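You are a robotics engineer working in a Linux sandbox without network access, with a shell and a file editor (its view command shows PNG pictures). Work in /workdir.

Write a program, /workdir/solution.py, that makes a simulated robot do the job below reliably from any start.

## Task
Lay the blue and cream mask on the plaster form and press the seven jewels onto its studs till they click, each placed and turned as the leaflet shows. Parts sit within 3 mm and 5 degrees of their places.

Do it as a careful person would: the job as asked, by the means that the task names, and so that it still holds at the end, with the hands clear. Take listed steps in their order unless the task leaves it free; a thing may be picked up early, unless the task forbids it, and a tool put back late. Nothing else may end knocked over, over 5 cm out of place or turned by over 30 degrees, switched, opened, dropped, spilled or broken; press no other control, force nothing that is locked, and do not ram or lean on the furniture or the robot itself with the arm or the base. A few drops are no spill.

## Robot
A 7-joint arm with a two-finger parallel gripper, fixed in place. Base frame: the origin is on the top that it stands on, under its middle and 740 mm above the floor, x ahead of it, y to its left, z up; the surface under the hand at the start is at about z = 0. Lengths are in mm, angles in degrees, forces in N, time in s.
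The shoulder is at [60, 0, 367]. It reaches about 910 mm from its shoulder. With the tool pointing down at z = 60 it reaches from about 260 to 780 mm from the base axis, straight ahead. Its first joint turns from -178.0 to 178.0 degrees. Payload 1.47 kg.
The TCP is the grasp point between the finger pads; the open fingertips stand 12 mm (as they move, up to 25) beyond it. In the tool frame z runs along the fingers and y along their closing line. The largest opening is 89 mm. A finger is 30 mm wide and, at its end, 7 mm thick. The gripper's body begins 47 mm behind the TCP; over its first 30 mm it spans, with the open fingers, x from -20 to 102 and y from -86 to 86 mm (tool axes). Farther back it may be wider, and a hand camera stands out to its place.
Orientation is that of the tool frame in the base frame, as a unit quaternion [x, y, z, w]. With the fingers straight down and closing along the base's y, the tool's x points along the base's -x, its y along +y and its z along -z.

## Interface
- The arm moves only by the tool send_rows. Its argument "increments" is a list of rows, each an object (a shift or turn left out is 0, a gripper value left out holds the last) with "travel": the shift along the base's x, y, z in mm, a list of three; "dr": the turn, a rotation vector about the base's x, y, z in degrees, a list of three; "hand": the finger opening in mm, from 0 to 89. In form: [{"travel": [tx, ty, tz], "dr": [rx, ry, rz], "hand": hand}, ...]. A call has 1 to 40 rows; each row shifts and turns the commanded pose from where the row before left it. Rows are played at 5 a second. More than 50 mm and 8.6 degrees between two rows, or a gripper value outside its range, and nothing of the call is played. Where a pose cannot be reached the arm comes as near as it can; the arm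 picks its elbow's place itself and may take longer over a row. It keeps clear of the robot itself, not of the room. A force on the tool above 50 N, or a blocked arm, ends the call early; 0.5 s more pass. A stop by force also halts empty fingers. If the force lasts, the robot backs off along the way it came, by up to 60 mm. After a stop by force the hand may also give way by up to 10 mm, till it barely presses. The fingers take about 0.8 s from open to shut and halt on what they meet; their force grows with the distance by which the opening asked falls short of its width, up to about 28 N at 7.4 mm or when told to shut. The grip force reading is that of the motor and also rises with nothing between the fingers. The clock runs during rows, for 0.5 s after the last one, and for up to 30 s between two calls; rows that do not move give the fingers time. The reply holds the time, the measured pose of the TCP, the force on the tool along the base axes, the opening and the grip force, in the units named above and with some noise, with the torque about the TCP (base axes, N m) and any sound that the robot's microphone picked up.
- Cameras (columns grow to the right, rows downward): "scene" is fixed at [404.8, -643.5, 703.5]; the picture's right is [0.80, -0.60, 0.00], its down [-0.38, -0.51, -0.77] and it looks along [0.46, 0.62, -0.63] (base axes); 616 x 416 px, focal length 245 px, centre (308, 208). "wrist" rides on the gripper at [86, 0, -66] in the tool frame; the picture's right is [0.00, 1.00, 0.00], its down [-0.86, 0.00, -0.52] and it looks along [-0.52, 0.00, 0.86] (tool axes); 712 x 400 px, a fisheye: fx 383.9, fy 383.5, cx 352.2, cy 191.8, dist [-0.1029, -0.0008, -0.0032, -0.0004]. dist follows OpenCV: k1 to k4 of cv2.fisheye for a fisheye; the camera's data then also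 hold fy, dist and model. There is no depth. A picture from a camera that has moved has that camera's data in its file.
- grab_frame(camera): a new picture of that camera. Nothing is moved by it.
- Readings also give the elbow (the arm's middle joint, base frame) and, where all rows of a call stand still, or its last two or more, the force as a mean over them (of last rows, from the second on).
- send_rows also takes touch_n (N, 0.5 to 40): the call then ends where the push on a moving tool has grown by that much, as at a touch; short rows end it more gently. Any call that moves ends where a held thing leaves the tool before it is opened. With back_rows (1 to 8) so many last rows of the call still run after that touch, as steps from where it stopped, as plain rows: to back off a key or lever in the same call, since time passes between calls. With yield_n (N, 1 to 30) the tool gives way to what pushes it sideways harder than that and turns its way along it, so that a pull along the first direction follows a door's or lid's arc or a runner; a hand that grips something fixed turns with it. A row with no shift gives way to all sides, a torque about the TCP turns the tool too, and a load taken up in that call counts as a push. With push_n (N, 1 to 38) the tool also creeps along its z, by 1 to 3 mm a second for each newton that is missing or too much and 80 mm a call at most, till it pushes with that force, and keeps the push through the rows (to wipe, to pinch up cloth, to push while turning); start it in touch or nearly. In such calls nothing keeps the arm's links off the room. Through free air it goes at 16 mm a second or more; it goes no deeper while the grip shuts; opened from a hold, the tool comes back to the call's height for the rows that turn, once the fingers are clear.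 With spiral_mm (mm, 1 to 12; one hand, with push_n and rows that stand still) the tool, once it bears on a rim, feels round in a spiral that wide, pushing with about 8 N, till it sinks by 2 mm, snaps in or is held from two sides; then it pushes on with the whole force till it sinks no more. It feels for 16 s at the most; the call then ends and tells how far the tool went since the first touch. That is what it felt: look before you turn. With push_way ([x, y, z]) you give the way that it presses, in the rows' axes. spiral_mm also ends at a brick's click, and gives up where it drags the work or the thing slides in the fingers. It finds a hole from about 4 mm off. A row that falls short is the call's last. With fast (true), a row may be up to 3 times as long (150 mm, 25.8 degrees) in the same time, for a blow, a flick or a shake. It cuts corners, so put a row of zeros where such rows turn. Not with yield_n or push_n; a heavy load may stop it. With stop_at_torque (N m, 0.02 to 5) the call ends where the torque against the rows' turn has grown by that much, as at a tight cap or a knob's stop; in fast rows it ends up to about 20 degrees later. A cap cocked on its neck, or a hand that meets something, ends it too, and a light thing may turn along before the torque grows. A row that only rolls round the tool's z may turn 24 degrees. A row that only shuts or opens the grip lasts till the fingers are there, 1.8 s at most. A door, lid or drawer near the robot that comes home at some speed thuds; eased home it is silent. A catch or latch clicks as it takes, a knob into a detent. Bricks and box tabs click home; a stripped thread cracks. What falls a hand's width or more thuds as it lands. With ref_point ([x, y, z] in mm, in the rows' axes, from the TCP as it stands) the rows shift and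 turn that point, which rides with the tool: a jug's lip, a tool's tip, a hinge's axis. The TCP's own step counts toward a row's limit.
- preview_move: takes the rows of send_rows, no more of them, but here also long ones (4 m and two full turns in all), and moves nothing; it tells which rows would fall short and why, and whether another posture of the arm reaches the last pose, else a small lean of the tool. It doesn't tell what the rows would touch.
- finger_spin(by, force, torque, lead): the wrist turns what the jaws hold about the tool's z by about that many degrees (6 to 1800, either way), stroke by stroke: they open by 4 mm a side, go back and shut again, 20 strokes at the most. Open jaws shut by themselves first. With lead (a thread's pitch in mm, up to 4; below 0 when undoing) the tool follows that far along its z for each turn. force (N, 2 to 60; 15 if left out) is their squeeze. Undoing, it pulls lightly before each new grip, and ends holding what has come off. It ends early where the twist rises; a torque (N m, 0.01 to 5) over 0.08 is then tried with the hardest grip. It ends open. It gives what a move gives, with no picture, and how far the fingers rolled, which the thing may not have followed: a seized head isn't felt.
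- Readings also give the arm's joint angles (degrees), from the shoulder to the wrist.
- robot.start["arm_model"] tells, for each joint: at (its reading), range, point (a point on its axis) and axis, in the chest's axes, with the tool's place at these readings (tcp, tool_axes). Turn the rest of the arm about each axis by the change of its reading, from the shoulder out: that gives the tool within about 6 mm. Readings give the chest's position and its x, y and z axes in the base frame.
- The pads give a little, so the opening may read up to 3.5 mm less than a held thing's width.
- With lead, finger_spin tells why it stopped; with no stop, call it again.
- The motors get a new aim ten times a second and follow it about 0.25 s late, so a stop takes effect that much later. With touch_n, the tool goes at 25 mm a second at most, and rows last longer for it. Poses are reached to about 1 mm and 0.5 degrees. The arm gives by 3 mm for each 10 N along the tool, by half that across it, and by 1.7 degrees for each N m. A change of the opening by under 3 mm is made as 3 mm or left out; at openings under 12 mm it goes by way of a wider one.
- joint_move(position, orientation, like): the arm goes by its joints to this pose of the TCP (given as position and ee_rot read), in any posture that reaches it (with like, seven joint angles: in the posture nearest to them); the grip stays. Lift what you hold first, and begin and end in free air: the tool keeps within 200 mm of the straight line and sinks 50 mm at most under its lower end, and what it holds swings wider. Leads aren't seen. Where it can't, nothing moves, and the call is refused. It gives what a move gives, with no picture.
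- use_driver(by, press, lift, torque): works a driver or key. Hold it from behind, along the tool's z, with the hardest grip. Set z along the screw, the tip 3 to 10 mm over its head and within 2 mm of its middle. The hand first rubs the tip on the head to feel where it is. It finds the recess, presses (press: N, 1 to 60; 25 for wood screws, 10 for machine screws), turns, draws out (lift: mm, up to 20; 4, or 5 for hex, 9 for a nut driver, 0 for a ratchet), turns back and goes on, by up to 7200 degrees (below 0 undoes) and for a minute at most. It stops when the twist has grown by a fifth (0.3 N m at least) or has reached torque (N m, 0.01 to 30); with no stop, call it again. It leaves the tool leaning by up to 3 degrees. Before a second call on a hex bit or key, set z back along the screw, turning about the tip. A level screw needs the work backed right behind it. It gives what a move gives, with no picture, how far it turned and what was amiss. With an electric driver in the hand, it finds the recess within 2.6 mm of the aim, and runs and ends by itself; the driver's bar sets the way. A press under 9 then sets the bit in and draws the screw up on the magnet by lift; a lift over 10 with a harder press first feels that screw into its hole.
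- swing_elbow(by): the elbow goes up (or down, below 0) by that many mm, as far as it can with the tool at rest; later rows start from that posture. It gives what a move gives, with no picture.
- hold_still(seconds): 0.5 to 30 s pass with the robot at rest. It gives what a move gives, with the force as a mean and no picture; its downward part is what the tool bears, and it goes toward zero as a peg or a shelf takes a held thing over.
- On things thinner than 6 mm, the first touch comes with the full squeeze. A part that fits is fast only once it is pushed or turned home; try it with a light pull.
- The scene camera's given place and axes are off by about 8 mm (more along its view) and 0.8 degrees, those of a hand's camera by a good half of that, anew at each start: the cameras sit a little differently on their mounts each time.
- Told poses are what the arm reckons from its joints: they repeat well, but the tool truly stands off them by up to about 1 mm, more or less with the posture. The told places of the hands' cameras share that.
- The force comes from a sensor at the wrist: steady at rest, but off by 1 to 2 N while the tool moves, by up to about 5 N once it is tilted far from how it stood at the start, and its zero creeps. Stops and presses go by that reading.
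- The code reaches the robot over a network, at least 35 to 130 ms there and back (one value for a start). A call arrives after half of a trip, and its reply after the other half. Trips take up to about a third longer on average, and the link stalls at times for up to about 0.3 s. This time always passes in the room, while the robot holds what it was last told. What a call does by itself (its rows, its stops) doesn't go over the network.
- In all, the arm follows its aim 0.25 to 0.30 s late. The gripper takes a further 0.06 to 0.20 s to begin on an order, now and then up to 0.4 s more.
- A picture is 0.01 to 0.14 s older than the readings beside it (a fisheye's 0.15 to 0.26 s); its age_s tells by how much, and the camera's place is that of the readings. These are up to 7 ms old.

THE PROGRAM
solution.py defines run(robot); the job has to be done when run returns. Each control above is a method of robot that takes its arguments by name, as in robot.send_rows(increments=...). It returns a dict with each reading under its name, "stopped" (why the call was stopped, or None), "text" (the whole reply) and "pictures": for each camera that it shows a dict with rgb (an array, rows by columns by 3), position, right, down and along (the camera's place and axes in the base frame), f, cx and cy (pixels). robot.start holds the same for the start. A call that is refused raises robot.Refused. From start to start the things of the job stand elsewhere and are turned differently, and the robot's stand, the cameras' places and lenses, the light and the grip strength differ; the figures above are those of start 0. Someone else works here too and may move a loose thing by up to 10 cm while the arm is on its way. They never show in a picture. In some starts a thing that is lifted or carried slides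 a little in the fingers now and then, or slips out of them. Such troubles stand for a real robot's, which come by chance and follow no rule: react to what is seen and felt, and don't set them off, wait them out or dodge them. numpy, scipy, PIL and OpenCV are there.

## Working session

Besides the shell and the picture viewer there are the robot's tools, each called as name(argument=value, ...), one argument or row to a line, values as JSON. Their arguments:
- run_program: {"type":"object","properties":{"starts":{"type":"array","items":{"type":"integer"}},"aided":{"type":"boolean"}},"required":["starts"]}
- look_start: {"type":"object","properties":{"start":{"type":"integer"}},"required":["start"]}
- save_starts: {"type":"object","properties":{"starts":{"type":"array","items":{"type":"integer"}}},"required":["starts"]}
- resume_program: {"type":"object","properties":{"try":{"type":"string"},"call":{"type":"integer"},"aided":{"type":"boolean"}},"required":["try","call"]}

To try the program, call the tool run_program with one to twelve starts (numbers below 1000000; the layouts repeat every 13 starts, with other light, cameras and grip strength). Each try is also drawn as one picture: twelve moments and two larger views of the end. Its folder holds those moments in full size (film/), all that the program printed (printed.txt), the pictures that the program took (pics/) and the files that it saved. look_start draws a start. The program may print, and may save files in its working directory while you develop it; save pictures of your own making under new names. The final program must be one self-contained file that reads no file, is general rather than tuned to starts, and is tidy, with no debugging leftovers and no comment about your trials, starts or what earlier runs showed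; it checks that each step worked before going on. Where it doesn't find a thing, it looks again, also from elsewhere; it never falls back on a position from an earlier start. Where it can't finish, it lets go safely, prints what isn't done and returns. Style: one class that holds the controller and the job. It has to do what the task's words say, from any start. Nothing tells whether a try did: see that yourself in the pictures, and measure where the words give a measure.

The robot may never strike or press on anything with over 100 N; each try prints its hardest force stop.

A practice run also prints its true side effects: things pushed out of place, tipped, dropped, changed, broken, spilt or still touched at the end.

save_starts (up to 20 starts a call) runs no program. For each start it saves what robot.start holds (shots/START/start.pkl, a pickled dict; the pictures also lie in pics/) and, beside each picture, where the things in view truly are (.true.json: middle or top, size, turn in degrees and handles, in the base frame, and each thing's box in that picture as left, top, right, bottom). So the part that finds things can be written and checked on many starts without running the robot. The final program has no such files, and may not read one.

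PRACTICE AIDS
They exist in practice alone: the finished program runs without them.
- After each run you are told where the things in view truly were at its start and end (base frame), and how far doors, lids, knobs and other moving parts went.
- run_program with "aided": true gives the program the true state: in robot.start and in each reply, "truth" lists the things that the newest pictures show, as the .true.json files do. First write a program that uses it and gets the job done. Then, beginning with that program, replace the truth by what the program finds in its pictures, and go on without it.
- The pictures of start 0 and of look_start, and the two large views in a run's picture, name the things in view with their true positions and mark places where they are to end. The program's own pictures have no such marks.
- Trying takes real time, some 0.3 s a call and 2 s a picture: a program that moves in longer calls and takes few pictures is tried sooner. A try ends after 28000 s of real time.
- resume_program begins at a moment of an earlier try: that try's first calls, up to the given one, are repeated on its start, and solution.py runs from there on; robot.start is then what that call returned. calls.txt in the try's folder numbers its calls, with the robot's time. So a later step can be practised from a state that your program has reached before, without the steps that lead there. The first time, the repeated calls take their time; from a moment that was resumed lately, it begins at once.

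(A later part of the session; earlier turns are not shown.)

```bash
cd /workdir && sed -n 1,520p solution.py
```

```text
"""Lay the mask on the plaster form and press the seven jewels onto its studs.

Lengths are in mm, angles in degrees, forces in N. Poses are 4x4 matrices in the
base frame. The form's and the mask's frames have x along the arch, y toward the
brow and their origin under the middle. A jewel's frame has its origin in the
mouth of its socket and z toward the stone.
"""
import re
from collections import namedtuple
from contextlib import suppress
from copy import copy
from itertools import accumulate, chain, islice, repeat
from types import SimpleNamespace

import cv2
import numpy as np
from scipy import ndimage
from scipy.interpolate import CubicSpline
from scipy.optimize import least_squares, minimize
from scipy.spatial.transform import Rotation

X, Y, Z = np.eye(3)

# The robot.
SHOULDER = np.array([60.0, 0.0, 0.0])
LENS = np.array([86.0, 0.0, -66.0])
SIGHT = np.array([-0.5173, 0.0, 0.8558])
STAND_PLATE = ((-135, -130, 62), (138, 208, 101))
STAND_POSTS = ((60, 0, 68, 420), (0, 0, 115, 65), (-115, 168, 36, 1200))
WIDE_OPEN, FINGER = 89.0, 7.0
# The outline of a wide open finger as the hand camera sees it: the ends of its straight runs, in the tool frame.
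FINGER_OUTLINE = (((10, 45.02, 11.2), (-12, 45.09, 11.2)), ((-15, 44.91, 8), (-15, 44.93, -15)),
                  ((15.8, 52.2, -3), (15.8, 52.14, 9)), ((14.48, 51, 11.5), (14.48, 48, 11.5)))
OVERLOOK, HOVER, PACE = 470.0, 40.0, 35.0

# The board, the leaflet, the form and the mask.
BOARD_HALF = np.array([400.0, 130.0])
BOARD_TOP = 9.0
SEARCHED, WALL_BEHIND = (540, 270), 400.0
LEAFLET_HALF, LEAFLET_TOP, LEAFLET_LEAN = 210.0, 265.0, 27.0
ARCH_RADIUS = 150.0
FORM_HALF = np.array([95.0, 53.0])
FORM_TOP = 46.0
FORM_EYE, EYE_HALF, EYE_SLANT, EYE_HEIGHT, NOSE_HEIGHT = np.array([39.0, -6.3]), (21.0, 10.0), 10.0, 8.0, 9.5
MASK_HALF, MASK_TOP, MASK_END = (95.0, 47.0), 35.4, 92.3
MASK_SEAT = np.array([0.0, 1.6, 13.7])
CHEEK, CHEEK_FREE = (52.0, -7.0), 80.3
BOSS_RADIUS, STUD_RADIUS, STUD_HEIGHT = 6.3, 2.0, 4.7
BOSSES = np.array([[0, 23, 36.3], [39, 18, 33.35], [-39, 18, 33.35], [77, 15, 20.5],
                   [-77, 15, 20.5], [54, -32, 30.0], [-54, -32, 30.0]])
# Right-hand edges of the gold lines: x, y, the side the gold is on, the colour beside it.
MASK_LINES = (
    ((2, 8, 15, 24, 40, 60, 76, 90), (41.5, 36.4, 32.4, 29.9, 28.8, 29.8, 32.6, 37.9), 1, "blue"),
    ((3, 10, 20, 32, 50, 70, 90), (-0.3, 4.7, 8.1, 9.5, 8.1, 3.4, -3.0), -1, "blue"),
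    ((20, 30, 40, 52, 64, 75, 84, 90), (-34.4, -38.1, -42.6, -44.5, -41.6, -32.9, -20.9, -15.3), -1, "cream"),
    ((17, 24, 33, 43, 53, 61), (-7.4, -0.6, 3.8, 5.1, 3.2, -1.0), -1, "cream"),
    ((18, 26, 35, 45, 53, 61), (-15.7, -19.7, -21.2, -19.9, -16.1, -8.8), 1, "cream"))

# The jewels: rings (share of the outline, height) of the gold cup and of the stone.
CUP_RINGS = ((1.0, 0.0), (1.0, 7.8), (0.92, 8.1))
STONE_RINGS = ((0.92, 8.1), (0.83, 10.6), (0.66, 12.6), (0.45, 14.0))
JEWEL_HEIGHT, JEWEL_MIDDLE = 14.0, np.array([0.0, 0.0, 6.0])
CUP_MIDDLE, RIM_HEIGHT, RIM_INSET, FRINGE = 4.0, 8.0, 0.45, 0.4
UPRIGHT, ROUGH = 12.0, 8.0
JEWEL_PLAY, STUD_PLAY = 12.0, 5.0
SWING, TIPS_OFF, OVERHANG = (-63.0, 38.0), 74.0, 2.8
# The track of a fingertip that tips a jewel over: the way ahead, and the share of its height.
TOPPLING = np.array([[-4, 0.58], [0, 0.58], [8.5, 0.89], [18, 0.91]])
# The pushes that slip a jewel over its stud and that click it home, and how far the work may give under them.
SEATING, CLICKING, GIVE = (10,), (10, 19, 28, 38), 12.0
# How proud a jewel stands before the click: as a rule, at the most, and when it has missed its stud.
PROUD, PROUDEST, PERCHED = 1.2, 1.8, 2.8
TOLERANCE = (3.0, 5.0)
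SAME_AFTER = {"red": 360, "green": 180, "purple": 0, "orange": 90}
# The leaflet's steps: which jewel goes on which boss, with its axes along the mask's.
LEAFLET = (("red", 0), ("green", 1), ("green", 2), ("purple", 3), ("purple", 4),
           ("orange", 5), ("orange", 6))

# How a thing is held: the opening before, its width, the opening asked, the readings that mean it is held.
Hold = namedtuple("Hold", "wide width shut least most")
CHEEK_HOLD, STUD_HOLD = Hold(WIDE_OPEN, 77.5, 73.5, 74.5, 81.0), Hold(16.0, 4.0, 0.0, 2.5, 14.0)

# How firmly a fit holds on to its guess: pixels for each mm of shift and degree of turn.
LOOSE = np.full(6, 0.01)
LEVEL = np.array([0.01, 0.01, 1.0, 1.0, 1.0, 0.01])

# Each colour is a run of tints (log red/green, log blue/green), with the plaster as white.
BOARD_TINT = np.array([-0.11, 0.0, 0.03])
TINTS = {"board": ((-0.12, 0.04), (-0.1, -0.02)), "pale": ((0.0, 0.0), (0.02, -0.05)),
         "wood": ((0.08, -0.15), (0.2, -0.36)), "blue": ((-0.18, 0.32), (-0.7, 0.75)),
         "gold": ((0.16, -0.62), (0.3, -1.3)), "orange": ((0.44, -0.6), (0.52, -2.0)),
         "red": ((0.55, 0.0), (2.0, 1.0)), "green": ((-0.4, -0.3), (-2.0, -0.5)),
         "purple": ((0.24, 0.36), (1.0, 1.5))}


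def first(results):
    """The first of the results that is not None."""
    return next((result for result in results if result is not None), None)


def unit(v):
    v = np.asarray(v, float)
    return v / (np.linalg.norm(v, axis=-1, keepdims=True) + 1e-12)


def turn(axis, degrees):
    """Rotation matrix, or a stack of them, about an axis."""
    return Rotation.from_rotvec(unit(axis) * np.radians(degrees)[..., None]).as_matrix()


def turn_vector(matrix):
    return np.degrees(Rotation.from_matrix(matrix).as_rotvec())


def frame(rotation=np.eye(3), origin=(0, 0, 0)):
    rotation, origin = np.asarray(rotation, float), np.asarray(origin, float)
    pose = np.zeros(np.broadcast_shapes(rotation.shape[:-2], origin.shape[:-1]) + (4, 4))
    pose[..., :3, :3], pose[..., :3, 3], pose[..., 3, 3] = rotation, origin, 1
    return pose


def inverse(pose):
    return np.linalg.inv(pose)


def place(pose, points):
    """Points of a frame (or of each of a stack of frames) in the frame above it."""
    points = np.asarray(points, float)
    if pose.ndim == 2 or points.ndim == 1:
        return (points @ np.swapaxes(pose[..., :3, :3], -1, -2)) + pose[..., :3, 3]
    return points @ np.swapaxes(pose[..., :3, :3], -1, -2) + pose[..., None, :3, 3]


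def shifted(pose, shift):
    return frame(pose[..., :3, :3], pose[..., :3, 3] + shift)


def nudged(pose, step, pivot=(0, 0, 0)):
    """The pose after a shift and a turn (six numbers, base axes) about its point pivot."""
    step = np.asarray(step, float)
    rotation = Rotation.from_rotvec(np.radians(step[..., 3:])).as_matrix() @ pose[:3, :3]
    return frame(rotation, place(pose, pivot) + step[..., :3] - rotation @ np.asarray(pivot, float))


def levelled(pose, height):
    """The pose set level at a height."""
    return frame(turn(Z, azimuth(pose[:3, 0])), [*pose[:2, 3], height])


def gap_between(a, b):
    """Distance and angle between two poses."""
    return (np.linalg.norm(a[:3, 3] - b[:3, 3]),
            np.linalg.norm(turn_vector(a[:3, :3] @ b[:3, :3].T)))


def azimuth(v):
    return np.degrees(np.arctan2(v[..., 1], v[..., 0]))


def tilt_of(pose):
    return np.degrees(np.arccos(np.clip(pose[..., 2, 2], -1, 1)))


def wrapped(degrees, period=360):
    return (degrees + period / 2) % period - period / 2


def hand_turn(heading, dip=0.0):
    """Fingers down with the camera toward heading; dip lowers the camera's side."""
    heading, dip = np.broadcast_arrays(np.asarray(heading, float), np.asarray(dip, float))
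    return turn(Z, heading) @ np.diag([1.0, -1.0, -1.0]) @ turn(Y, -dip)


def lattice(*axes):
    return np.stack(np.meshgrid(*axes, indexing="ij"), -1).reshape(-1, len(axes)).astype(float)


def box_distance(points, low, high):
    beyond = np.maximum(np.subtract(low, points), points - np.asarray(high))
    return np.linalg.norm(np.maximum(beyond, 0), axis=-1) + np.minimum(beyond.max(-1), 0)


def arch(x):
    return np.sqrt(ARCH_RADIUS ** 2 - np.minimum(np.square(x), 1e4)) - ARCH_RADIUS


def nose(x, y):
    return np.interp(y, (-36, 3), (NOSE_HEIGHT, 0)) * np.interp(np.abs(x), (3, 16), (1, 0))


def form_distance(points):
    """Distance from points of the form's frame to the form and its eyes."""
    x, y, z = np.abs(points[..., 0]), points[..., 1], points[..., 2]
    above = z - FORM_TOP - arch(x) - nose(x, y)
    u, v = np.moveaxis((np.stack([x, y], -1) - FORM_EYE) @ turn(Z, EYE_SLANT)[:2, :2], -1, 0)
    eyes = (np.abs(v) - EYE_HALF[1] * (1 - (u / EYE_HALF[0]) ** 2)) / np.hypot(1, u / EYE_HALF[0])
    block = np.max([x - FORM_HALF[0], np.abs(y) - FORM_HALF[1], above], 0)
    return np.minimum(block, np.maximum(eyes, above - EYE_HEIGHT))


def mask_distance(points, jewels):
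    """Distance from points of the mask's frame to the mask, its bosses and its jewels."""
    x, y, z = np.abs(points[..., 0]), points[..., 1], points[..., 2]
    parts = [np.max([x - MASK_HALF[0], np.abs(y) - MASK_HALF[1], z - MASK_TOP - arch(x) - nose(x, y)], 0)]
    for boss in BOSSES[BOSSES[:, 0] >= 0]:
        aside, above = np.hypot(x - boss[0], y - boss[1]), z - boss[2]
        parts += [np.maximum(aside - BOSS_RADIUS, above), np.maximum(aside - STUD_RADIUS, above - STUD_HEIGHT)]
    return np.min(parts + [jewel_distance(points - BOSSES[boss], kind) - 0.5 for boss, kind in jewels.items()], 0)


def jewel_distance(points, kind):
    """Distance from points of a jewel's frame to the prism round it."""
    ways = turn(Z, np.arange(0, 360, 22.5))[:, :2, 0].T
    aside = (points[..., :2] @ ways - (outline(kind) @ ways).max(0)).max(-1)
    return np.maximum(aside, np.abs(points[..., 2] - JEWEL_HEIGHT / 2) - JEWEL_HEIGHT / 2)


def fingertip(opening):
    """How far the fingertips stand beyond the TCP; they swing on 55 mm links."""
    return np.sqrt(55 ** 2 - (opening / 2 - 9) ** 2) - 30


def hand_shape(opening):
    """Points on the hand in the tool frame, and the room each of them needs."""
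    half, tip, spread = opening / 2, fingertip(opening), 0.37 * (opening - 30)
    pads = lattice(np.linspace(-15, 15, 7), (half, half + FINGER), tip - np.array([0, 5, 10, 18, 28]))
    ribs = lattice((-9, 0, 9), (half + 11,), tip - np.array([16, 26]))
    links = np.vstack([lattice((-15, 15), (y,), (z,)) for y, z in np.linspace(
        (half + 18, tip - 38), (62 + spread, -50 - spread), 4)])
    body = np.vstack([lattice((back, 0, front), np.linspace(-side, side, 5), (z,)) for z, back, front, side in (
        (-47, -22, 30, 50), (-80, -28, 33, 50), (-115, -33, 36, 48), (-155, -38, 38, 55),
        (-200, -38, 38, 38), (-250, -42, 42, 42))])
    fittings = np.vstack([lattice((-55,), (-17, 17), (-76, -98, -120)),
                          lattice((70, 86, 102), (-16, 16), (-58, -80, -100))])
    fingers = np.vstack([pads, ribs, links])
    room = np.r_[np.zeros(len(pads)), np.ones(len(ribs)), np.full(len(links), 3.0)]
    return (np.vstack([fingers, fingers * [1, -1, 1], body, fittings]),
            np.r_[room, room, np.full(len(body) + len(fittings), 6.0)])


def finer(ring, spacing):
    """A closed line with points put in between its corners."""
    return np.vstack([np.linspace(a, b, int(np.linalg.norm(b - a) / spacing + 0.5) or 1, endpoint=False)
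                      for a, b in zip(ring, np.roll(ring, -1, 0))])


def outward(ring):
    """The normals of an anticlockwise closed line."""
    return unit(np.roll(ring, -1, 0) - np.roll(ring, 1, 0))[:, ::-1] * [1, -1]


def outline(kind):
    """A jewel's outline from above, anticlockwise."""
    if kind == "orange":
        corner = np.array([[8, 5.5], [5.5, 8]])
        return np.vstack([corner, corner[::-1] * [-1, 1], -corner, corner[::-1] * [1, -1]])
    if kind == "green":
        along = np.linspace(1, -1, 15)[:-1]
        side = np.c_[14 * along, 8.5 * (1 - along ** 2)]
        return np.vstack([side, -side])
    if kind == "red":
        start = np.arccos(10.5 / 19.5)
        angles = np.pi / 2 + np.linspace(start, 2 * np.pi - start, 19)
        return np.vstack([[0, 19.5], 10.5 * np.c_[np.cos(angles), np.sin(angles)]]) - [0, 1.4]
    angles = np.radians(np.arange(0, 360, 15))
    return 9.5 * np.c_[np.cos(angles), np.sin(angles)]


def pinched(corners, lines, sharpness):
    """For jaws that close on a body along each of the lines: its width, and where each jaw meets it."""
    along = corners @ lines.T
    weights = np.exp(sharpness * np.array([along - along.max(0), along.min(0) - along]))
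    near, far = (weight.T @ corners / weight.sum(0)[:, None] for weight in weights)
    return np.ptp(along, axis=0), near, far


def pinches(kind):
    """For hand headings round a jewel: the width held, the middle of the contacts and their skew."""
    headings = np.arange(0, 360, 7.5)
    widths, near, far = pinched(outline(kind), turn(Z, headings)[:, :2, 1], 4)
    return headings, widths, (near + far) / 2, np.abs(wrapped(azimuth(near - far) - headings - 90))


def pinch_poses(rotations, contacts, widths, aside, depth):
    """Tool poses whose pads meet the contacts that far aside of their middle and behind their tips."""
    on_pad = np.c_[aside, 0 * aside, fingertip(widths) - depth]
    return frame(rotations, contacts - np.einsum("nij,nj->ni", rotations, on_pad))


def cheek_grasps():
    """Grasps across the mask's cheeks in its own frame, the squarest first."""
    pitch, side, heading = lattice((0, -10, 10, -20, 20, -30, 30), (-1, 1), (0, 180)).T
    dip = np.degrees(np.arcsin(CHEEK[0] / ARCH_RADIUS)) * side * np.cos(np.radians(heading)) + pitch
    contacts = np.c_[side * CHEEK[0], 0 * side + CHEEK[1], 0 * side + MASK_TOP + arch(CHEEK[0])]
    return pinch_poses(hand_turn(heading, dip), contacts, 0 * side + CHEEK_HOLD.width, 0 * side, 7.0)


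def stud_grasps(bosses):
    """Grasps, in the mask's frame, of the studs of those of the bosses that stand free enough."""
    boss, heading = lattice([boss for boss in bosses if abs(BOSSES[boss, 0]) < 60], np.arange(0, 360, 30)).T
    return frame(hand_turn(heading), BOSSES[boss.astype(int)] + (1.0 + fingertip(STUD_HOLD.width)) * Z)


def jewel_hold(width, doubt, play=JEWEL_PLAY):
    return Hold(width + play, width, 0.0, width - doubt, width + doubt)


def jewel_corners(kind):
    edge = outline(kind)
    return np.vstack([np.c_[edge * share, np.full(len(edge), z)] for share, z in CUP_RINGS + STONE_RINGS[1:]])


def jewel_skin(kind, spacing):
    """Patches of a jewel, less its blurred fringe: their middles, their areas as vectors, and which are stone."""
    edge = finer(outline(kind), spacing)
    edge -= FRINGE * outward(edge)
    profile = np.array([(0.3, 0.0), *CUP_RINGS, *STONE_RINGS[1:], (0.0, JEWEL_HEIGHT)])
    profile[:, 1] = np.clip(profile[:, 1], FRINGE, JEWEL_HEIGHT - FRINGE)
    rings = np.vstack([np.linspace(a, b, int(np.hypot(*(b - a) * [9, 1]) / spacing) + 1, endpoint=False)
                       for a, b in zip(profile, profile[1:])] + [profile[-1]])
    net = np.array([np.c_[edge * share, np.full(len(edge), z)] for share, z in rings])
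    onward = np.roll(net, -1, 1)
    middles = ((net + onward)[1:] + (net + onward)[:-1]).reshape(-1, 3) / 4
    areas = np.cross(onward[1:] - net[:-1], net[1:] - onward[:-1]).reshape(-1, 3) / 2
    return middles, areas, (middles[:, 2] > CUP_RINGS[-1][1]).astype(int)


def stands(jewel):
    """Whether a measured jewel stands upright on the board or the table."""
    return jewel.level is not None and tilt_of(jewel.pose) < UPRIGHT


def letting_go_cost(tilt, fall, at_edge):
    """How bad it is to let a jewel go at that tilt and that high, on the flat or at the board's edge."""
    flat = np.interp(tilt, (0, 35, 55, 95, 105), (0, 1, 9, 9, 20))
    return np.where(at_edge, 3 + np.abs(tilt - TIPS_OFF) / 4, flat) + np.maximum(fall, 0) / 3


def tint_slopes(rgb):
    """How the tint changes from pixel to pixel, whatever the light."""
    log = np.log(cv2.GaussianBlur(rgb, (0, 0), 0.8) + 6)
    return np.dstack(np.gradient(log[..., [0, 2]] - log[..., 1:2], axis=(0, 1)))


def sample(image, pixels):
    """An image's values between its pixels; 0 outside it."""
    pixels = np.asarray(pixels, np.float32)
    flat = pixels.reshape(-1, 2)
    flat = np.resize(flat, (len(flat) // 1000 + 1, 1000, 2))
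    values = cv2.remap(image, flat, None, cv2.INTER_LINEAR).reshape(-1, *image.shape[2:])
    return values[:pixels.size // 2].reshape(pixels.shape[:-1] + image.shape[2:])


def floor_grid(pose, half, cell):
    """Rows and columns of points on the table, along a pose's axes."""
    x, y = np.meshgrid(*(np.arange(-reach, reach + 1, cell) for reach in half))
    return place(levelled(pose, 0), np.stack([x, y, 0 * x], -1))


def best_spot(layers, floor, stencil, radius, yaws):
    """The level pose where a stencil fits the layers best, and its score in square mm."""
    across, down = floor[0, 1] - floor[0, 0], floor[1, 0] - floor[0, 0]
    cell = np.linalg.norm(across)
    steps = np.arange(-int(radius / cell), int(radius / cell) + 1)
    offsets = steps[None, :, None] * across + steps[:, None, None] * down
    best = (None, -np.inf)
    for yaw in yaws:
        x, y, _ = np.moveaxis(offsets @ turn(Z, yaw), -1, 0)
        score = sum(cv2.filter2D(layer, -1, np.float32(kernel), borderType=cv2.BORDER_CONSTANT)
                    for layer, kernel in zip(layers, stencil(x, y))) * cell ** 2
        if score.max() > best[1]:
            best = (frame(turn(Z, yaw), floor[np.unravel_index(score.argmax(), score.shape)]), score.max())
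    return best


def least_cost(costs_of, scale, probe):
    """The six numbers near 0 for which a grainy cost is least, and that cost."""
    probes = probe * np.vstack([np.eye(6), -np.eye(6)])

    def smoothed(step):
        costs = costs_of((step + probes) * scale)
        return costs.mean(), (costs[:6] - costs[6:]) / (2 * probe)

    found = minimize(smoothed, np.zeros(6), jac=True, method="L-BFGS-B",
                     options={"maxfun": 30, "maxls": 5, "ftol": 1e-5})
    return found.x * scale, found.fun


def colour_chart():
    """How much each tint from -2 to 2, in steps of 0.02, belongs to each colour."""
    steps = np.linspace(-2, 2, 201)
    tints, away = np.stack(np.meshgrid(steps, steps), -1), []
    for start, end in np.array(list(TINTS.values())):
        along = np.clip((tints - start) @ (end - start) / np.sum((end - start) ** 2), 0, 1)
        away.append(np.linalg.norm(tints - start - along[..., None] * (end - start), axis=-1))
    share = np.exp(-np.array(away) / (0.015 + 0.04 * np.minimum(np.linalg.norm(tints, axis=-1), 0.7)))
    return dict(zip(TINTS, np.float32(share / share.sum(0))))


def silhouette(corners, eye, spacing):
    """Points along the outline of a convex body as seen from eye, and their ways onward."""
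    sight = corners - eye
    ahead = unit(sight.mean(0))
    right = unit(np.cross(ahead, [0.3, 0.9, 0.1]))
    flat = np.c_[sight @ right, sight @ np.cross(ahead, right)] / (sight @ ahead)[:, None]
    ring = corners[cv2.convexHull(np.float32(1000 * flat), returnPoints=False)[:, 0]]
    sides = np.roll(ring, -1, 0) - ring
    ends = np.cumsum(np.linalg.norm(sides, axis=1))
    marks = np.arange(spacing / 2, ends[-1], spacing)
    side = np.searchsorted(ends, marks)
    return ring[side] + sides[side] - unit(sides[side]) * (ends[side] - marks)[:, None], sides[side]


def arched_block(half, top):
    corners = lattice(np.linspace(-1, 1, 39) * half[0], (-half[1], half[1]), (0, 1))
    corners[:, 2] *= top + arch(corners[:, 0])
    return corners


def form_edges(eye):
    return (*silhouette(arched_block(FORM_HALF, FORM_TOP), eye, 3.0), None)


def board_rim(spacing):
    return finer(BOARD_HALF * [[1, 1], [-1, 1], [-1, -1], [1, -1]], spacing) @ [X, Y] + BOARD_TOP * Z


def board_edges(eye):
    rim = board_rim(10.0)
    return rim, rim - np.roll(rim, -1, 0), None


def finger_edges(eye):
    runs = [np.linspace(a, b, int(np.linalg.norm(np.subtract(b, a)) / 2) + 2) for a, b in FINGER_OUTLINE]
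    points, onward = np.vstack(runs), np.vstack([np.gradient(run, axis=0) for run in runs])
    return (np.vstack([points, points * [1, -1, 1]]), np.vstack([onward, onward * [-1, 1, -1]]),
            np.full((2 * len(points), 3), -0.6))


def mask_line(index, x):
    return np.interp(np.abs(x), *MASK_LINES[index][:2])


def mask_corners():
    """Points round the mask's rim."""
    x = np.tile(np.linspace(-1, 1, 19) * MASK_HALF[0], 2)
    return np.c_[x, np.r_[mask_line(0, x[:19]) + 5, mask_line(2, x[19:]) - 2], MASK_TOP - 2 + arch(x)]


def mask_skin(spacing):
    """Patches of the mask's face: their middles, their areas as vectors, and which are cream, blue or gold."""
    x, y = lattice(np.arange(spacing / 2, MASK_END, spacing), np.arange(-45, 42, spacing)).T
    brow, band, chin, lid, bag = (mask_line(index, x) for index in range(len(MASK_LINES)))
    blue = (y > band) & (y < brow)
    cream = (y < band - 4) & (y > chin) & (x > 12) & ~((y < lid) & (y > bag) & (x < 63))
    patches = [np.c_[x, y, blue][blue | cream]]
    for index, (xs, _, side, _) in enumerate(MASK_LINES):
        x = np.arange(xs[0], xs[-1], spacing)
        patches.append(np.c_[x, mask_line(index, x) + 1.5 * side, 0 * x + 2])
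    x, y, paint = np.vstack([np.vstack(patches) * [side, 1, 1] for side in (1, -1)]).T
    areas = spacing ** 2 * np.c_[x / (ARCH_RADIUS + arch(x)), 0 * x, x ** 0]
    return np.c_[x, y, MASK_TOP + arch(x)], areas, paint.astype(int)


def mask_edges(eye):
    """The mask's gold edges that face the eye, each run with the gold on its left."""
    beside, runs = {"blue": (1.0, 0.0, -0.5), "cream": (0.2, 0.0, -1.0)}, []
    for xs, ys, side, colour in MASK_LINES:
        x, line = np.arange(xs[0], xs[-1] + 0.1, 2.0), CubicSpline(xs, ys)
        runs.append((np.c_[x, line(x), MASK_TOP + arch(x)], side * np.c_[x ** 0, line(x, 1), -x / ARCH_RADIUS], colour))
    y = np.arange(0, 27, 2.0)
    runs.append((np.c_[0 * y + MASK_END, y, 0 * y + MASK_TOP + arch(MASK_END)], np.outer(y ** 0, -Y), "blue"))
    runs += [(points * [-1, 1, 1], onward * [1, -1, -1], colour) for points, onward, colour in runs]
    runs = [(points[shown], onward[shown], colour) for points, onward, colour in runs
            for shown in [(unit(eye - points) * unit(points * [1, 0, 0] + ARCH_RADIUS * Z)).sum(1) > 0.3]]
    spokes = turn(Z, np.arange(0, 360, 15.0)) @ X
    for boss in BOSSES:
        far = spokes[spokes @ unit((boss - eye) * [1, 1, 0]) > 0.1]
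        runs.append((boss + BOSS_RADIUS * far, np.cross(Z, far), "blue" if boss[1] > 0 else "cream"))
    return (np.vstack([run[0] for run in runs]), np.vstack([run[1] for run in runs]),
            np.vstack([np.tile(beside[run[2]], (len(run[0]), 1)) for run in runs]))


class MaskJeweller:
    """Finds the parts with the hand camera, lays the mask and sets the jewels."""

    def __init__(self, robot):
        self.robot = robot
        model, chest = robot.start["arm_model"], np.array(robot.start["chest position"], float)
        self.arm = SimpleNamespace(
            zero=np.array(model["at"], float), ranges=np.array(model["range"]),
            points=np.array(model["point"]) + chest, axes=unit(model["axis"]),
            tool=frame(np.transpose(model["tool_axes"]), np.array(model["tcp"]) + chest))
        self.board = self.leaflet = self.form = self.mask = self.load = None
        self.loose, self.set, self.misfits, self.laid, self.misses = [], {}, {}, False, 0
        self.camera, self.calibrated = frame(np.transpose([Y, np.cross(SIGHT, Y), SIGHT]), LENS), False
        self.white, self.overview, self.awkward = None, [], []
        self.chart, self.clicked, self.sway = colour_chart(), False, 0 * Z
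        self.note(robot.start)

    # ------------------------------------------------------------------ the arm's geometry

    def chain(self, joints):
        """Tool poses, joint points and joint axes for a stack of joint angles."""
        model = self.arm
        rotation, shift = np.tile(np.eye(3), (len(joints), 1, 1)), np.zeros((len(joints), 3))
        points, axes = [], []
        for angle, point, axis in zip((joints - model.zero).T, model.points, model.axes):
            points.append(rotation @ point + shift)
            axes.append(rotation @ axis)
            rotation = rotation @ turn(axis, angle)
            shift = points[-1] - rotation @ point
        return frame(rotation, shift) @ model.tool, np.stack(points, 1), np.stack(axes, 1)

    def correction(self, joints, poses, rest):
        """The least joint steps toward the poses, beside the steps in rest; and how far off the tool is."""
        tool, points, axes = self.chain(joints)
        miss = np.c_[(poses[:, :3, 3] - tool[:, :3, 3]) / 300,
                     np.radians(turn_vector(poses[:, :3, :3] @ np.swapaxes(tool[:, :3, :3], 1, 2)))]
        slopes = np.concatenate([np.cross(axes, tool[:, None, :3, 3] - points) / 300, axes], 2)
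```

```bash
cd /workdir && sed -n 520,960p solution.py
```

```text
        slopes = np.concatenate([np.cross(axes, tool[:, None, :3, 3] - points) / 300, axes], 2)
        wanted = miss - np.einsum("nji,nj->ni", slopes, np.radians(rest))
        normal = np.swapaxes(slopes, 1, 2) @ slopes + 1e-3 * np.eye(6)
        step = rest + np.degrees(slopes @ np.linalg.solve(normal, wanted[..., None]))[..., 0]
        return step * np.minimum(1, 20 / (np.abs(step).max(1, keepdims=True) + 1e-9)), np.linalg.norm(miss, axis=1)

    def sweep(self, poses):
        """The joint angles that the arm, moving as little as it can, goes through along tool poses."""
        track = [self.joints[None]]
        for pose in poses:
            joints = track[-1]
            for _ in range(3):
                joints = joints + self.correction(joints, pose[None], 0 * joints)[0]
            track.append(joints)
        return np.vstack(track)

    def postures(self, poses):
        """Elbow-up joint angles for a stack of tool poses, and which of them can be taken."""
        joints = np.tile([0.0, 20, 0, 110, 0, 50, 0], (len(poses), 1))
        joints[:, 0] = azimuth(poses[:, :3, 3] - 250 * poses[:, :3, 2] - SHOULDER)
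        across = np.einsum("nij,ni->nj", self.chain(joints)[0][:, :3, :3], poses[:, :3, 0])
        joints[:, 6] = azimuth(across)
        for count in range(28):
            step, miss = self.correction(joints, poses, -joints * [0, 0, 0.4, 0, 0.15, 0, 0] * (count < 20))
            joints += step
            joints[:, :6] = np.clip(joints[:, :6], [-170, -100, -90, 22, -150, -80], [170, 110, 90, 176, 150, 150])
        joints[:, 6] = wrapped(joints[:, 6])
        return joints, (miss < 2e-3) & (np.abs(joints[:, 6]) < 163)

    # ------------------------------------------------------------------ room to move

    def distance(self, points, ignore=()):
        """Distance from points to the wall, the table and the known things on it."""
        reach = np.minimum(points[..., 2], box_distance(points, *STAND_PLATE) - 4)
        for x, y, radius, top in STAND_POSTS:
            aside = np.hypot(points[..., 0] - x, points[..., 1] - y) - radius
            reach = np.minimum(reach, np.maximum(aside, points[..., 2] - top))
        if self.board is not None:
            local = place(inverse(self.board), points)
            reach = np.minimum(reach, box_distance(local, (*-BOARD_HALF, -50), (*BOARD_HALF, BOARD_TOP)))
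            reach = np.minimum(reach, WALL_BEHIND - local[..., 1])
        if self.leaflet is None:
            reach = np.minimum(reach, points[..., 2] - LEAFLET_TOP)
        else:
            x, y, z = np.moveaxis(place(inverse(self.leaflet.pose), points), -1, 0)
            lean = np.radians(LEAFLET_LEAN)
            front = z * np.sin(lean) - y * np.cos(lean)
            reach = np.minimum(reach, np.max([front, np.abs(x) - self.leaflet.half, z - LEAFLET_TOP - 10], 0) - 5)
        if self.form is not None:
            reach = np.minimum(reach, form_distance(place(inverse(self.form), points)))
        if self.mask is not None and "mask" not in ignore:
            reach = np.minimum(reach, mask_distance(place(inverse(self.mask), points), self.set))
        for jewel in self.loose:
            near = np.abs(points - jewel.pose[:3, 3]).max(-1) < 110
            if near.any() and not any(jewel is other for other in ignore):
                local = place(inverse(jewel.pose), points[near])
                reach[near] = np.minimum(reach[near], jewel_distance(local, jewel.kind or "red") - jewel.doubt)
        return reach

    def off_board(self, points):
        """How far points lie outside the board's edge."""
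        return np.max(np.abs(place(inverse(self.board), points)[..., :2]) - BOARD_HALF, -1)

    def height_over_floor(self, points, room=0.0):
        """How far each set of points can sink till one has just its room over the board or the table."""
        return (points[..., 2] - room - BOARD_TOP * (self.off_board(points) < room)).min(-1)

    def clearance(self, poses, opening, ignore=()):
        """Least spare room of the hand at each pose."""
        points, room = hand_shape(opening)
        return (self.distance(place(poses, points), ignore) - room).min(-1)

    def arm_clearance(self, joints):
        """Least spare room of the forearm and the wrist in each posture."""
        _, pivots, axes = self.chain(joints)
        forearm = pivots[:, None, 5] - axes[:, None, 4] * np.array([0, 70, 140, 210, 280])[:, None]
        return self.distance(np.hstack([forearm, forearm[:, :3] + 55 * axes[:, None, 5]])).min(-1) - 58

    def workable(self, poses, opening, spare, ignore=()):
        """Which of the poses the arm can take with that much spare room."""
        joints, fine = self.postures(poses)
        return fine & (self.clearance(poses, opening, ignore) >= spare) & (self.arm_clearance(joints) >= 15)

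    def room_to_reach(self, grasps, openings, spare, ignore=()):
        """Spare room of the hand on its way in to each grasp; -inf where there is too little or no reach."""
        room = np.full(len(grasps), np.inf)
        for back, opening in [(0, opening) for opening in openings] + [(back, max(openings)) for back in (12, 25)]:
            left = room >= spare
            room[left] = np.minimum(room[left], self.clearance(grasps[left] @ frame(origin=-back * Z), opening, ignore))
        for back in (-3, HOVER):
            left = np.flatnonzero(room >= spare)
            if len(left):
                poses = grasps[left] @ frame(origin=-back * Z)
                room[left[~self.workable(poses, max(openings), spare + min(back, 4) - 1, ignore)]] = -np.inf
        return np.where(room >= spare, room, -np.inf)

    # ------------------------------------------------------------------ moving

    def note(self, reply):
        self.reply = reply
        self.tool = frame(Rotation.from_quat(reply["ee_rot"]).as_matrix(), reply["position"])
        self.joints = np.array(reply["joint angles"], float)
        self.opening = reply["gripper_width"]
        for sound in re.findall("snap|click|pop", str(reply.get("heard"))):
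            self.clicked = sound != "pop"
        return reply

    def steps_through(self, poses, stride, swing=8.0):
        """Shifts and turns, none longer than a stride and a swing, from where the tool stands through the poses."""
        steps, last = [], self.tool
        for pose in poses:
            step = np.r_[pose[:3, 3] - last[:3, 3], turn_vector(pose[:3, :3] @ last[:3, :3].T)]
            count = int(np.ceil(max(np.linalg.norm(step[:3]) / stride, np.linalg.norm(step[3:]) / swing, 1e-9)))
            steps += [step / count] * count
            last = pose
        return steps

    def rows_through(self, poses, stride, swing=8.0):
        return [{"travel": step[:3].tolist(), "dr": step[3:].tolist()}
                for step in self.steps_through(poses, stride, swing)]

    def play(self, rows, **options):
        """Send rows; false if they were stopped."""
        for start in range(0, len(rows), 40):
            if self.note(self.robot.send_rows(increments=rows[start:start + 40], **options))["stopped"]:
                return False
        return True

    def glide(self, pose, stride=20.0, **options):
        """Go straight to a pose; false if the move was stopped."""
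        return self.play(self.rows_through([pose], stride), **options)

    def settle_at(self, pose):
        """Take out what is left of the way to a pose close by."""
        for _ in range(3):
            off, askew = gap_between(self.tool, pose)
            if off < 0.25 and askew < 0.25:
                break
            self.glide(pose, 5.0)

    def grip(self, opening):
        self.note(self.robot.send_rows(increments=[{"hand": float(opening)}]))
        self.note(self.robot.hold_still(seconds=0.5))

    def spread(self, opening):
        """Set the empty fingers to an opening, rising first till they have room for that."""
        if abs(opening - self.opening) < 2:
            return
        poses = shifted(self.tool, np.outer(np.arange(0, 101, 10), Z))
        room = np.min([self.clearance(poses, width) for width in np.linspace(self.opening, opening, 9)], 0)
        rise = np.argmax(np.minimum(room, 8))
        if room[rise] > 2 and (rise == 0 or self.glide(poses[rise], 10.0)):
            self.grip(opening)

    def route(self, goal, onward):
        """Tool poses along a way to the goal that is free for the hand, its load and the arm, or None."""
        ends = np.array([self.tool, goal])
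        outward = (ends[:, :3, 3] - SHOULDER) * [1, 1, 0]
        span = np.linalg.norm(outward, axis=1)
        for height, least in lattice((0, 110, 160, 220, 290, 350), (0, 370)[:1 + (span.min() < 350)]):
            wanted = np.maximum(np.clip(span, 300, 520) if height > 200 else span, least)
            rise = np.maximum(height - ends[:, 2, 3], 0)
            raised = shifted(ends, rise[:, None] * Z + unit(outward) * (wanted - span)[:, None])
            (start, end), fine = self.postures(raised)
            if not fine[1]:
                continue
            if not fine[0]:
                start = self.joints
            probe = self.chain(np.linspace(start, end, 21))[0]
            steps = np.array([gap_between(a, b) for a, b in zip(probe, probe[1:])]).max(0) * 20
            path = self.chain(np.linspace(start, end, 2 + int(max(steps[0] / PACE, steps[1] / 7.8))))[0]
            ramps = [shifted(end, np.linspace(0, 1, 9)[:, None] * (top - end)[:3, 3]) for end, top in zip(ends, raised)]
            at_ends, way = self.room_with_load(ends), [raised[0], *path[1:-1], raised[1], goal]
            if (all(self.room_with_load(ramp).min() >= min(here - 0.5, 4) for ramp, here in zip(ramps, at_ends))
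                    and self.room_with_load(path).min() >= min(at_ends.min() - 0.5 if height == 0 else 12, 12)
                    and self.arm_follows(way + [shifted(goal, onward)])):
                return way
        return None

    def room_with_load(self, poses):
        spare = self.clearance(poses, self.opening)
        if self.load is not None:
            spare = np.minimum(spare, self.distance(place(poses, self.load)).min(-1))
        return spare

    def arm_follows(self, way):
        """Whether the arm, from its present posture, stays within its ranges and clear of things."""
        joints = self.sweep(list(accumulate(self.steps_through(way, PACE + 2, 8.4), nudged, initial=self.tool)))
        room = self.arm_clearance(joints)
        return (room.min() >= min(room[0] - 1, 8) and gap_between(self.chain(joints[-1:])[0][0], way[-1])[0] < 2
                and np.all((joints > self.arm.ranges[:, 0] + 1) & (joints < self.arm.ranges[:, 1] - 1)))

    def travel(self, goals, onward=0 * Z, astray=130):
        """Go to the first of the goals that has a free way, with that shift after it; gives it, or None."""
        goals = np.reshape(goals, (-1, 4, 4))
        for again in (False, True):
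            if again or self.elbow_astray() > astray:
                self.straighten()
            way = first(self.route(goal, onward) for goal in goals[:None if again else 2])
            if way:
                if not self.play(self.rows_through(way, PACE + 2, 8.4)):
                    return None
                off, askew = gap_between(self.tool, way[-1])
                if off < 4 and askew < 2:
                    return way[-1]
        return None

    def elbow_astray(self):
        """How far the elbow stands from where the elbow-up posture would have it."""
        elbows = self.chain(np.array([self.joints, self.postures(self.tool[None])[0][0]]))[1][:, 3]
        return np.linalg.norm(elbows[0] - elbows[1])

    def straighten(self):
        """Bring the arm into its elbow-up posture, well above the table."""
        here = self.tool[:3, 3]
        outward = (here - SHOULDER) * [1, 1, 0]
        spot = SHOULDER + unit(outward) * np.clip(np.linalg.norm(outward), 330, 430) + max(here[2], 300) * Z
        self.play(self.rows_through([shifted(self.tool, max(200 - here[2], 0) * Z),
                                     frame(self.tool[:3, :3], spot)], PACE))
        side = np.clip(wrapped(azimuth(self.tool[:3, 0]) - azimuth(outward)), -120, 120)
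        for rise, share in lattice((0, 80), (1, 0.5, 0, -0.5, -1)):
            pose = frame(hand_turn(azimuth(outward) + share * side), spot + rise * Z)
            with suppress(self.robot.Refused):
                self.note(self.robot.joint_move(
                    position=pose[:3, 3].tolist(), orientation=Rotation.from_matrix(pose[:3, :3]).as_quat().tolist(),
                    like=self.postures(pose[None])[0][0].tolist()))
                return

    # ------------------------------------------------------------------ the hand camera

    def snap(self):
        self.note(self.robot.hold_still(seconds=0.5))
        return self.view_of(self.robot.grab_frame(camera="wrist")["pictures"]["wrist"])

    def view_of(self, shot):
        """A picture with its camera, and the pixels that are neither lens rim nor hand."""
        view = SimpleNamespace(
            rgb=shot["rgb"].astype(np.float32), tool=self.tool, colours={}, dist=np.array(shot["dist"]),
            focus=np.array([shot["f"], shot["fy"]]), centre=np.array([shot["cx"], shot["cy"]]))
        view.light = (view.rgb / 255) ** 2.2
        rows, columns = np.indices(view.rgb.shape[:2])
        view.seen = (np.hypot(columns - view.centre[0], rows - view.centre[1]) < 0.86 * shot["f"]).astype(np.float32)
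        view.seen[[0, -1]] = 0
        points = hand_shape(self.opening)[0]
        for side in (1, -1):
            finger = points[(side * points[:, 1] > 0) & (points[:, 2] > -45)]
            hull = cv2.convexHull(self.project(view, place(self.tool, finger)).astype(np.int32))
            cv2.fillConvexPoly(view.seen, hull, 0)
            cv2.polylines(view.seen, [hull], True, 0, 8 if self.calibrated else 50)
        return view

    def colour(self, view, name):
        """How much each pixel has that colour, from 0 to 1."""
        if name not in view.colours:
            level = cv2.GaussianBlur(view.rgb, (0, 0), 0.6) * np.float32(100 * np.exp(BOARD_TINT) / self.white)
            log = np.log(level + 6)
            spot = np.clip((log[..., [0, 2]] - log[..., 1:2] + 2) * 50, 0, 200)
            lit = np.clip((level.max(-1) - 14) / 12, 0, 1)
            view.colours[name] = cv2.remap(self.chart[name], np.ascontiguousarray(spot), None, cv2.INTER_LINEAR) * lit
        return view.colours[name]

    def eye(self, view):
        return (view.tool @ self.camera)[:3, 3]

    def project(self, view, points):
        local = place(inverse(view.tool @ self.camera), points)
        aside = np.hypot(local[..., 0], local[..., 1]) + 1e-9
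        angle = np.minimum(np.arctan2(aside, local[..., 2]), 1.4)
        bent = angle * np.polyval([*view.dist[::-1], 1], angle ** 2)
        return view.centre + view.focus * local[..., :2] * (bent / aside)[..., None]

    def visible(self, view, points):
        """Which points are in the picture, hidden neither by the hand nor by the robot's stand."""
        clear, sight = sample(view.seen, self.project(view, points)) > 0.99, self.eye(view) - points
        for level in np.linspace(STAND_PLATE[0][2], STAND_PLATE[1][2], 3):
            crossing = points + sight * np.clip((level - points[..., 2:]) / sight[..., 2:], 0, 1)
            clear &= box_distance(crossing, *STAND_PLATE) > 6
        return clear

    def covered(self, view, bodies):
        """1 at the pixels that any of the convex bodies covers, each given by its corners."""
        image = np.zeros_like(view.seen)
        for corners in bodies:
            cv2.fillConvexPoly(image, cv2.convexHull(self.project(view, corners).round().astype(np.int32)), 1)
        return image

    def from_above(self, views, images, points, shown=repeat(True)):
        """What the images show at the points, the nearest and steepest views first; 0 where unseen."""
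        total, weights = 0, 0.002
        for view, image, clear in zip(views, images, shown):
            sight = self.eye(view) - points
            weight = (clear & self.visible(view, points)) * (300 * sight[..., 2] / (sight ** 2).sum(-1)) ** 3
            total, weights = total + sample(image, self.project(view, points)) * weight, weights + weight
        return np.float32(total / weights)

    def layer(self, views, name, points):
        """1 where the points have that colour, -1 where they have another, 0 where unseen."""
        return self.from_above(views, [2 * self.colour(view, name) - 1 for view in views], points)

    def trace(self, view, image, points, onward, contrast, reach):
        """The nearest strong edges across the model's: their pixels, normals and strength."""
        pixels = self.project(view, points)
        along = unit(self.project(view, points + 0.1 * unit(onward)) - pixels)
        normal, blur = along[:, ::-1] * [1, -1], max(0.7, reach / 8)
        steps = np.arange(-reach - 3, reach + 3.1, 0.5)
        line = pixels[:, None] + steps[:, None] * normal[:, None]
        profile = np.atleast_3d(np.mean([sample(image, line + side * along[:, None]) for side in (-1, 0, 1)], 0))
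        slope = 5 * blur * ndimage.gaussian_filter1d(profile, 2 * blur, axis=1, order=1, mode="nearest")
        rise = np.linalg.norm(slope, axis=-1) if contrast is None else np.einsum("nsc,nc->ns", slope, contrast)
        rise = rise / np.sqrt(profile.mean((1, 2))[:, None] + 0.02)
        best = np.argmax((rise * np.exp(-0.5 * (steps / reach) ** 2))[:, 3:-3], 1) + 3
        best += np.argmax(np.take_along_axis(rise, best[:, None] + np.arange(-2, 3), 1), 1) - 2
        before, peak, after = np.take_along_axis(rise, best[:, None] + np.arange(-1, 2), 1).T
        offset = steps[best] + 0.25 * np.clip((after - before) / (2 * peak - before - after + 1e-9), -2, 2)
        return pixels + offset[:, None] * normal, normal, peak * (peak >= np.maximum(before, after))

    def fit(self, views, pose, edges, reaches, firm=LOOSE, colour=None):
        """Fit a model's edges to the pictures. Gives the pose and the share of edges that agree."""
        def misses(step):
            moved = nudged(pose, step)
            return np.concatenate([((self.project(view, place(moved, local)) - pixels) * normal).sum(1)
                                   for view, local, pixels, normal in marks])

        def softened(step, scale):
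            miss = misses(step)
            return np.r_[np.sign(miss) * scale * np.sqrt(np.log1p((miss / scale) ** 2)), step * firm]

        step = np.zeros(6)
        for reach in reaches:
            moved, marks, expected = nudged(pose, step), [], 0
            for view in views:
                local, onward, contrast = edges(place(inverse(moved), self.eye(view)))
                points, image = place(moved, local), view.light
                if colour:
                    image, contrast = self.colour(view, colour), -np.ones((len(local), 1))
                pixels, normal, strength = self.trace(view, image, points, onward @ moved[:3, :3].T, contrast, reach)
                shown = self.visible(view, points)
                keep = shown & (strength > (0.3 if colour else 0.05))
                marks.append((view, local[keep], pixels[keep], normal[keep]))
                expected += shown.sum()
            step = least_squares(softened, step, args=(max(0.5, reach / 4),), max_nfev=12).x
        return nudged(pose, step), np.sum(np.abs(misses(step)) < 1) / max(expected, 40)

    def calibrate(self, views):
        """Find how the camera sits on the hand from the open fingers, which stand still in all the pictures."""
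        blend = copy(views[-1])
        blend.light, blend.seen = np.mean([view.light for view in views], 0), np.ones_like(blend.seen)
        fits = [self.fit([blend], blend.tool, finger_edges, (reach, 20, 12, 8, 4, 2, 2), 10 * LOOSE)
                for reach in (20, 40, 60)]
        hand, agreement = max(fits, key=lambda fit: fit[1])
        if agreement > 0.85:
            self.camera, self.calibrated = inverse(hand) @ blend.tool @ self.camera, True

    def viewpoints(self, target, distance, width):
        """Workable tool poses that show the target from that far, and how much of it each shows."""
        side, slant = lattice(np.arange(-150, 151, 30), (-35, -18, 0, 18, 35)).T
        rotation = hand_turn(azimuth(target - SHOULDER) + side, slant - 31.15)
        poses = frame(rotation, target - rotation @ (LENS + distance * SIGHT))
        poses = poses[self.workable(poses, self.opening, 14) & (self.room_with_load(poses) >= 14)]
        ends = target + width * np.array([0 * X, X, -X, Y, -Y])[:, None]
        sight = place(poses, LENS)[:, None, None] - ends
        lines = ends + unit(sight) * np.linspace(50, distance, 10)[:, None]
        return poses, (self.distance(lines).min(-1) > 0).mean(-1)

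    def look(self, target, distance, width=10, others=()):
        """A picture of the target: from above, or from as unlike the other views as may be."""
        for farther in (1, 1.3, 1.7):
            poses, shown = self.viewpoints(target, distance * farther, width)
            if not np.any(shown > 0.5):
                continue
            sights = poses[:, :3, :3] @ SIGHT
            swing = np.linalg.norm(turn_vector(poses[:, :3, :3] @ self.tool[:3, :3].T), axis=1)
            merit = -np.degrees(np.arccos(np.clip(-sights[:, 2], -1, 1)))
            if others:
                merit = np.min([60 * np.linalg.norm(sights - other.tool[:3, :3] @ SIGHT, axis=1)
                                + 12 * np.linalg.norm(poses[:, :3, 1] - other.tool[:3, 1], axis=1)
                                for other in others], 0)
            flatness = np.maximum(145 - tilt_of(poses), 0)
            if self.travel(poses[np.argsort(0.12 * swing + 0.8 * flatness - merit - 200 * shown)][:6]) is not None:
                return self.snap()
        return None

    def views_of(self, target, distance, width, count, views=()):
        views = list(views)
        for _ in range(count - len(views)):
            view = self.look(target, distance, width, views)
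            views += [view] if view is not None else []
        return views

    # ------------------------------------------------------------------ finding the big things

    def overlook(self, target):
        """A picture of a spot from higher than anything on the table, and from near the robot."""
        outward = (target - SHOULDER) * [1, 1, 0]
        span = np.linalg.norm(outward)
        bearing, reach = lattice(azimuth(outward) + np.array([0, -20, 20]),
                                 np.clip(span, (330, 400, 470), (450, 480, 510))).T
        rotations = hand_turn(bearing, -31.15 - np.degrees(np.arctan2(span - reach, OVERLOOK)))
        eyes = SHOULDER + reach[:, None] * (turn(Z, bearing) @ X) + OVERLOOK * Z
        self.travel(frame(rotations, eyes - rotations @ LENS))
        return self.snap()

    def place_board(self, views):
        """Fit the board, the least red of all large surfaces; false if none is in the pictures."""
        logs = [np.log(cv2.blur(view.rgb, (5, 5)) + 4) for view in views]
        lit = [(view.seen > 0) & (log[..., 1] > np.median(log[..., 1]) - 0.7) for view, log in zip(views, logs)]
        tints = [log[..., [0, 2]] - log[..., 1:2] for log in logs]
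        pool = np.vstack([tint[where] for tint, where in zip(tints, lit)])
        own = np.median(pool[pool[:, 0] < np.percentile(pool[:, 0], 5)], 0)
        images = [np.clip((0.1 - np.linalg.norm(tint - own, axis=-1)) / 0.03, -1, 1) * where
                  for tint, where in zip(tints, lit)]
        floor = floor_grid(frame(origin=SHOULDER), (1100, 1100), 8)
        layers = [self.from_above(views, images, floor + BOARD_TOP * Z)]

        def stencil(x, y):
            outside = np.maximum(np.abs(x) - BOARD_HALF[0], np.abs(y) - BOARD_HALF[1])
            return [np.clip(-outside / 4, -1, 1) * (outside < 50)]

        pose, score = best_spot(layers, floor, stencil, 490, np.arange(0, 180, 3))
        if score < 15000:
            return False
        pose, _ = best_spot(layers, floor, stencil, 490, azimuth(pose[:3, 0]) + np.arange(-2, 2.1, 0.5))
        self.board = pose @ frame(turn(Z, 180 * (pose[:3, 1] @ pose[:3, 3] < 0)))
        inside = place(self.board, lattice(np.arange(-380, 381, 10), np.arange(-110, 111, 10), (BOARD_TOP,)))
        colours = []
        for view, image in zip(views, images):
            pixels = self.project(view, inside)
            colours.append(sample(view.rgb, pixels)[sample(image, pixels) > 0.5])
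        self.white = np.median(np.vstack(colours), 0)
        return True

    def find_board(self):
        """Find the board and take pictures that cover it."""
        views, facing = [self.view_of(self.robot.start["pictures"]["wrist"])], azimuth(self.tool[:3, 3] - SHOULDER)
        for swing in (0, 60, -60, 120, -120, 180):
            if self.place_board(views):
                break
            views.append(self.overlook(SHOULDER + turn(Z, facing + swing) @ (500 * X)))
        for _ in range(3):
            if self.board is None:
                raise RuntimeError("the board was not found")
```

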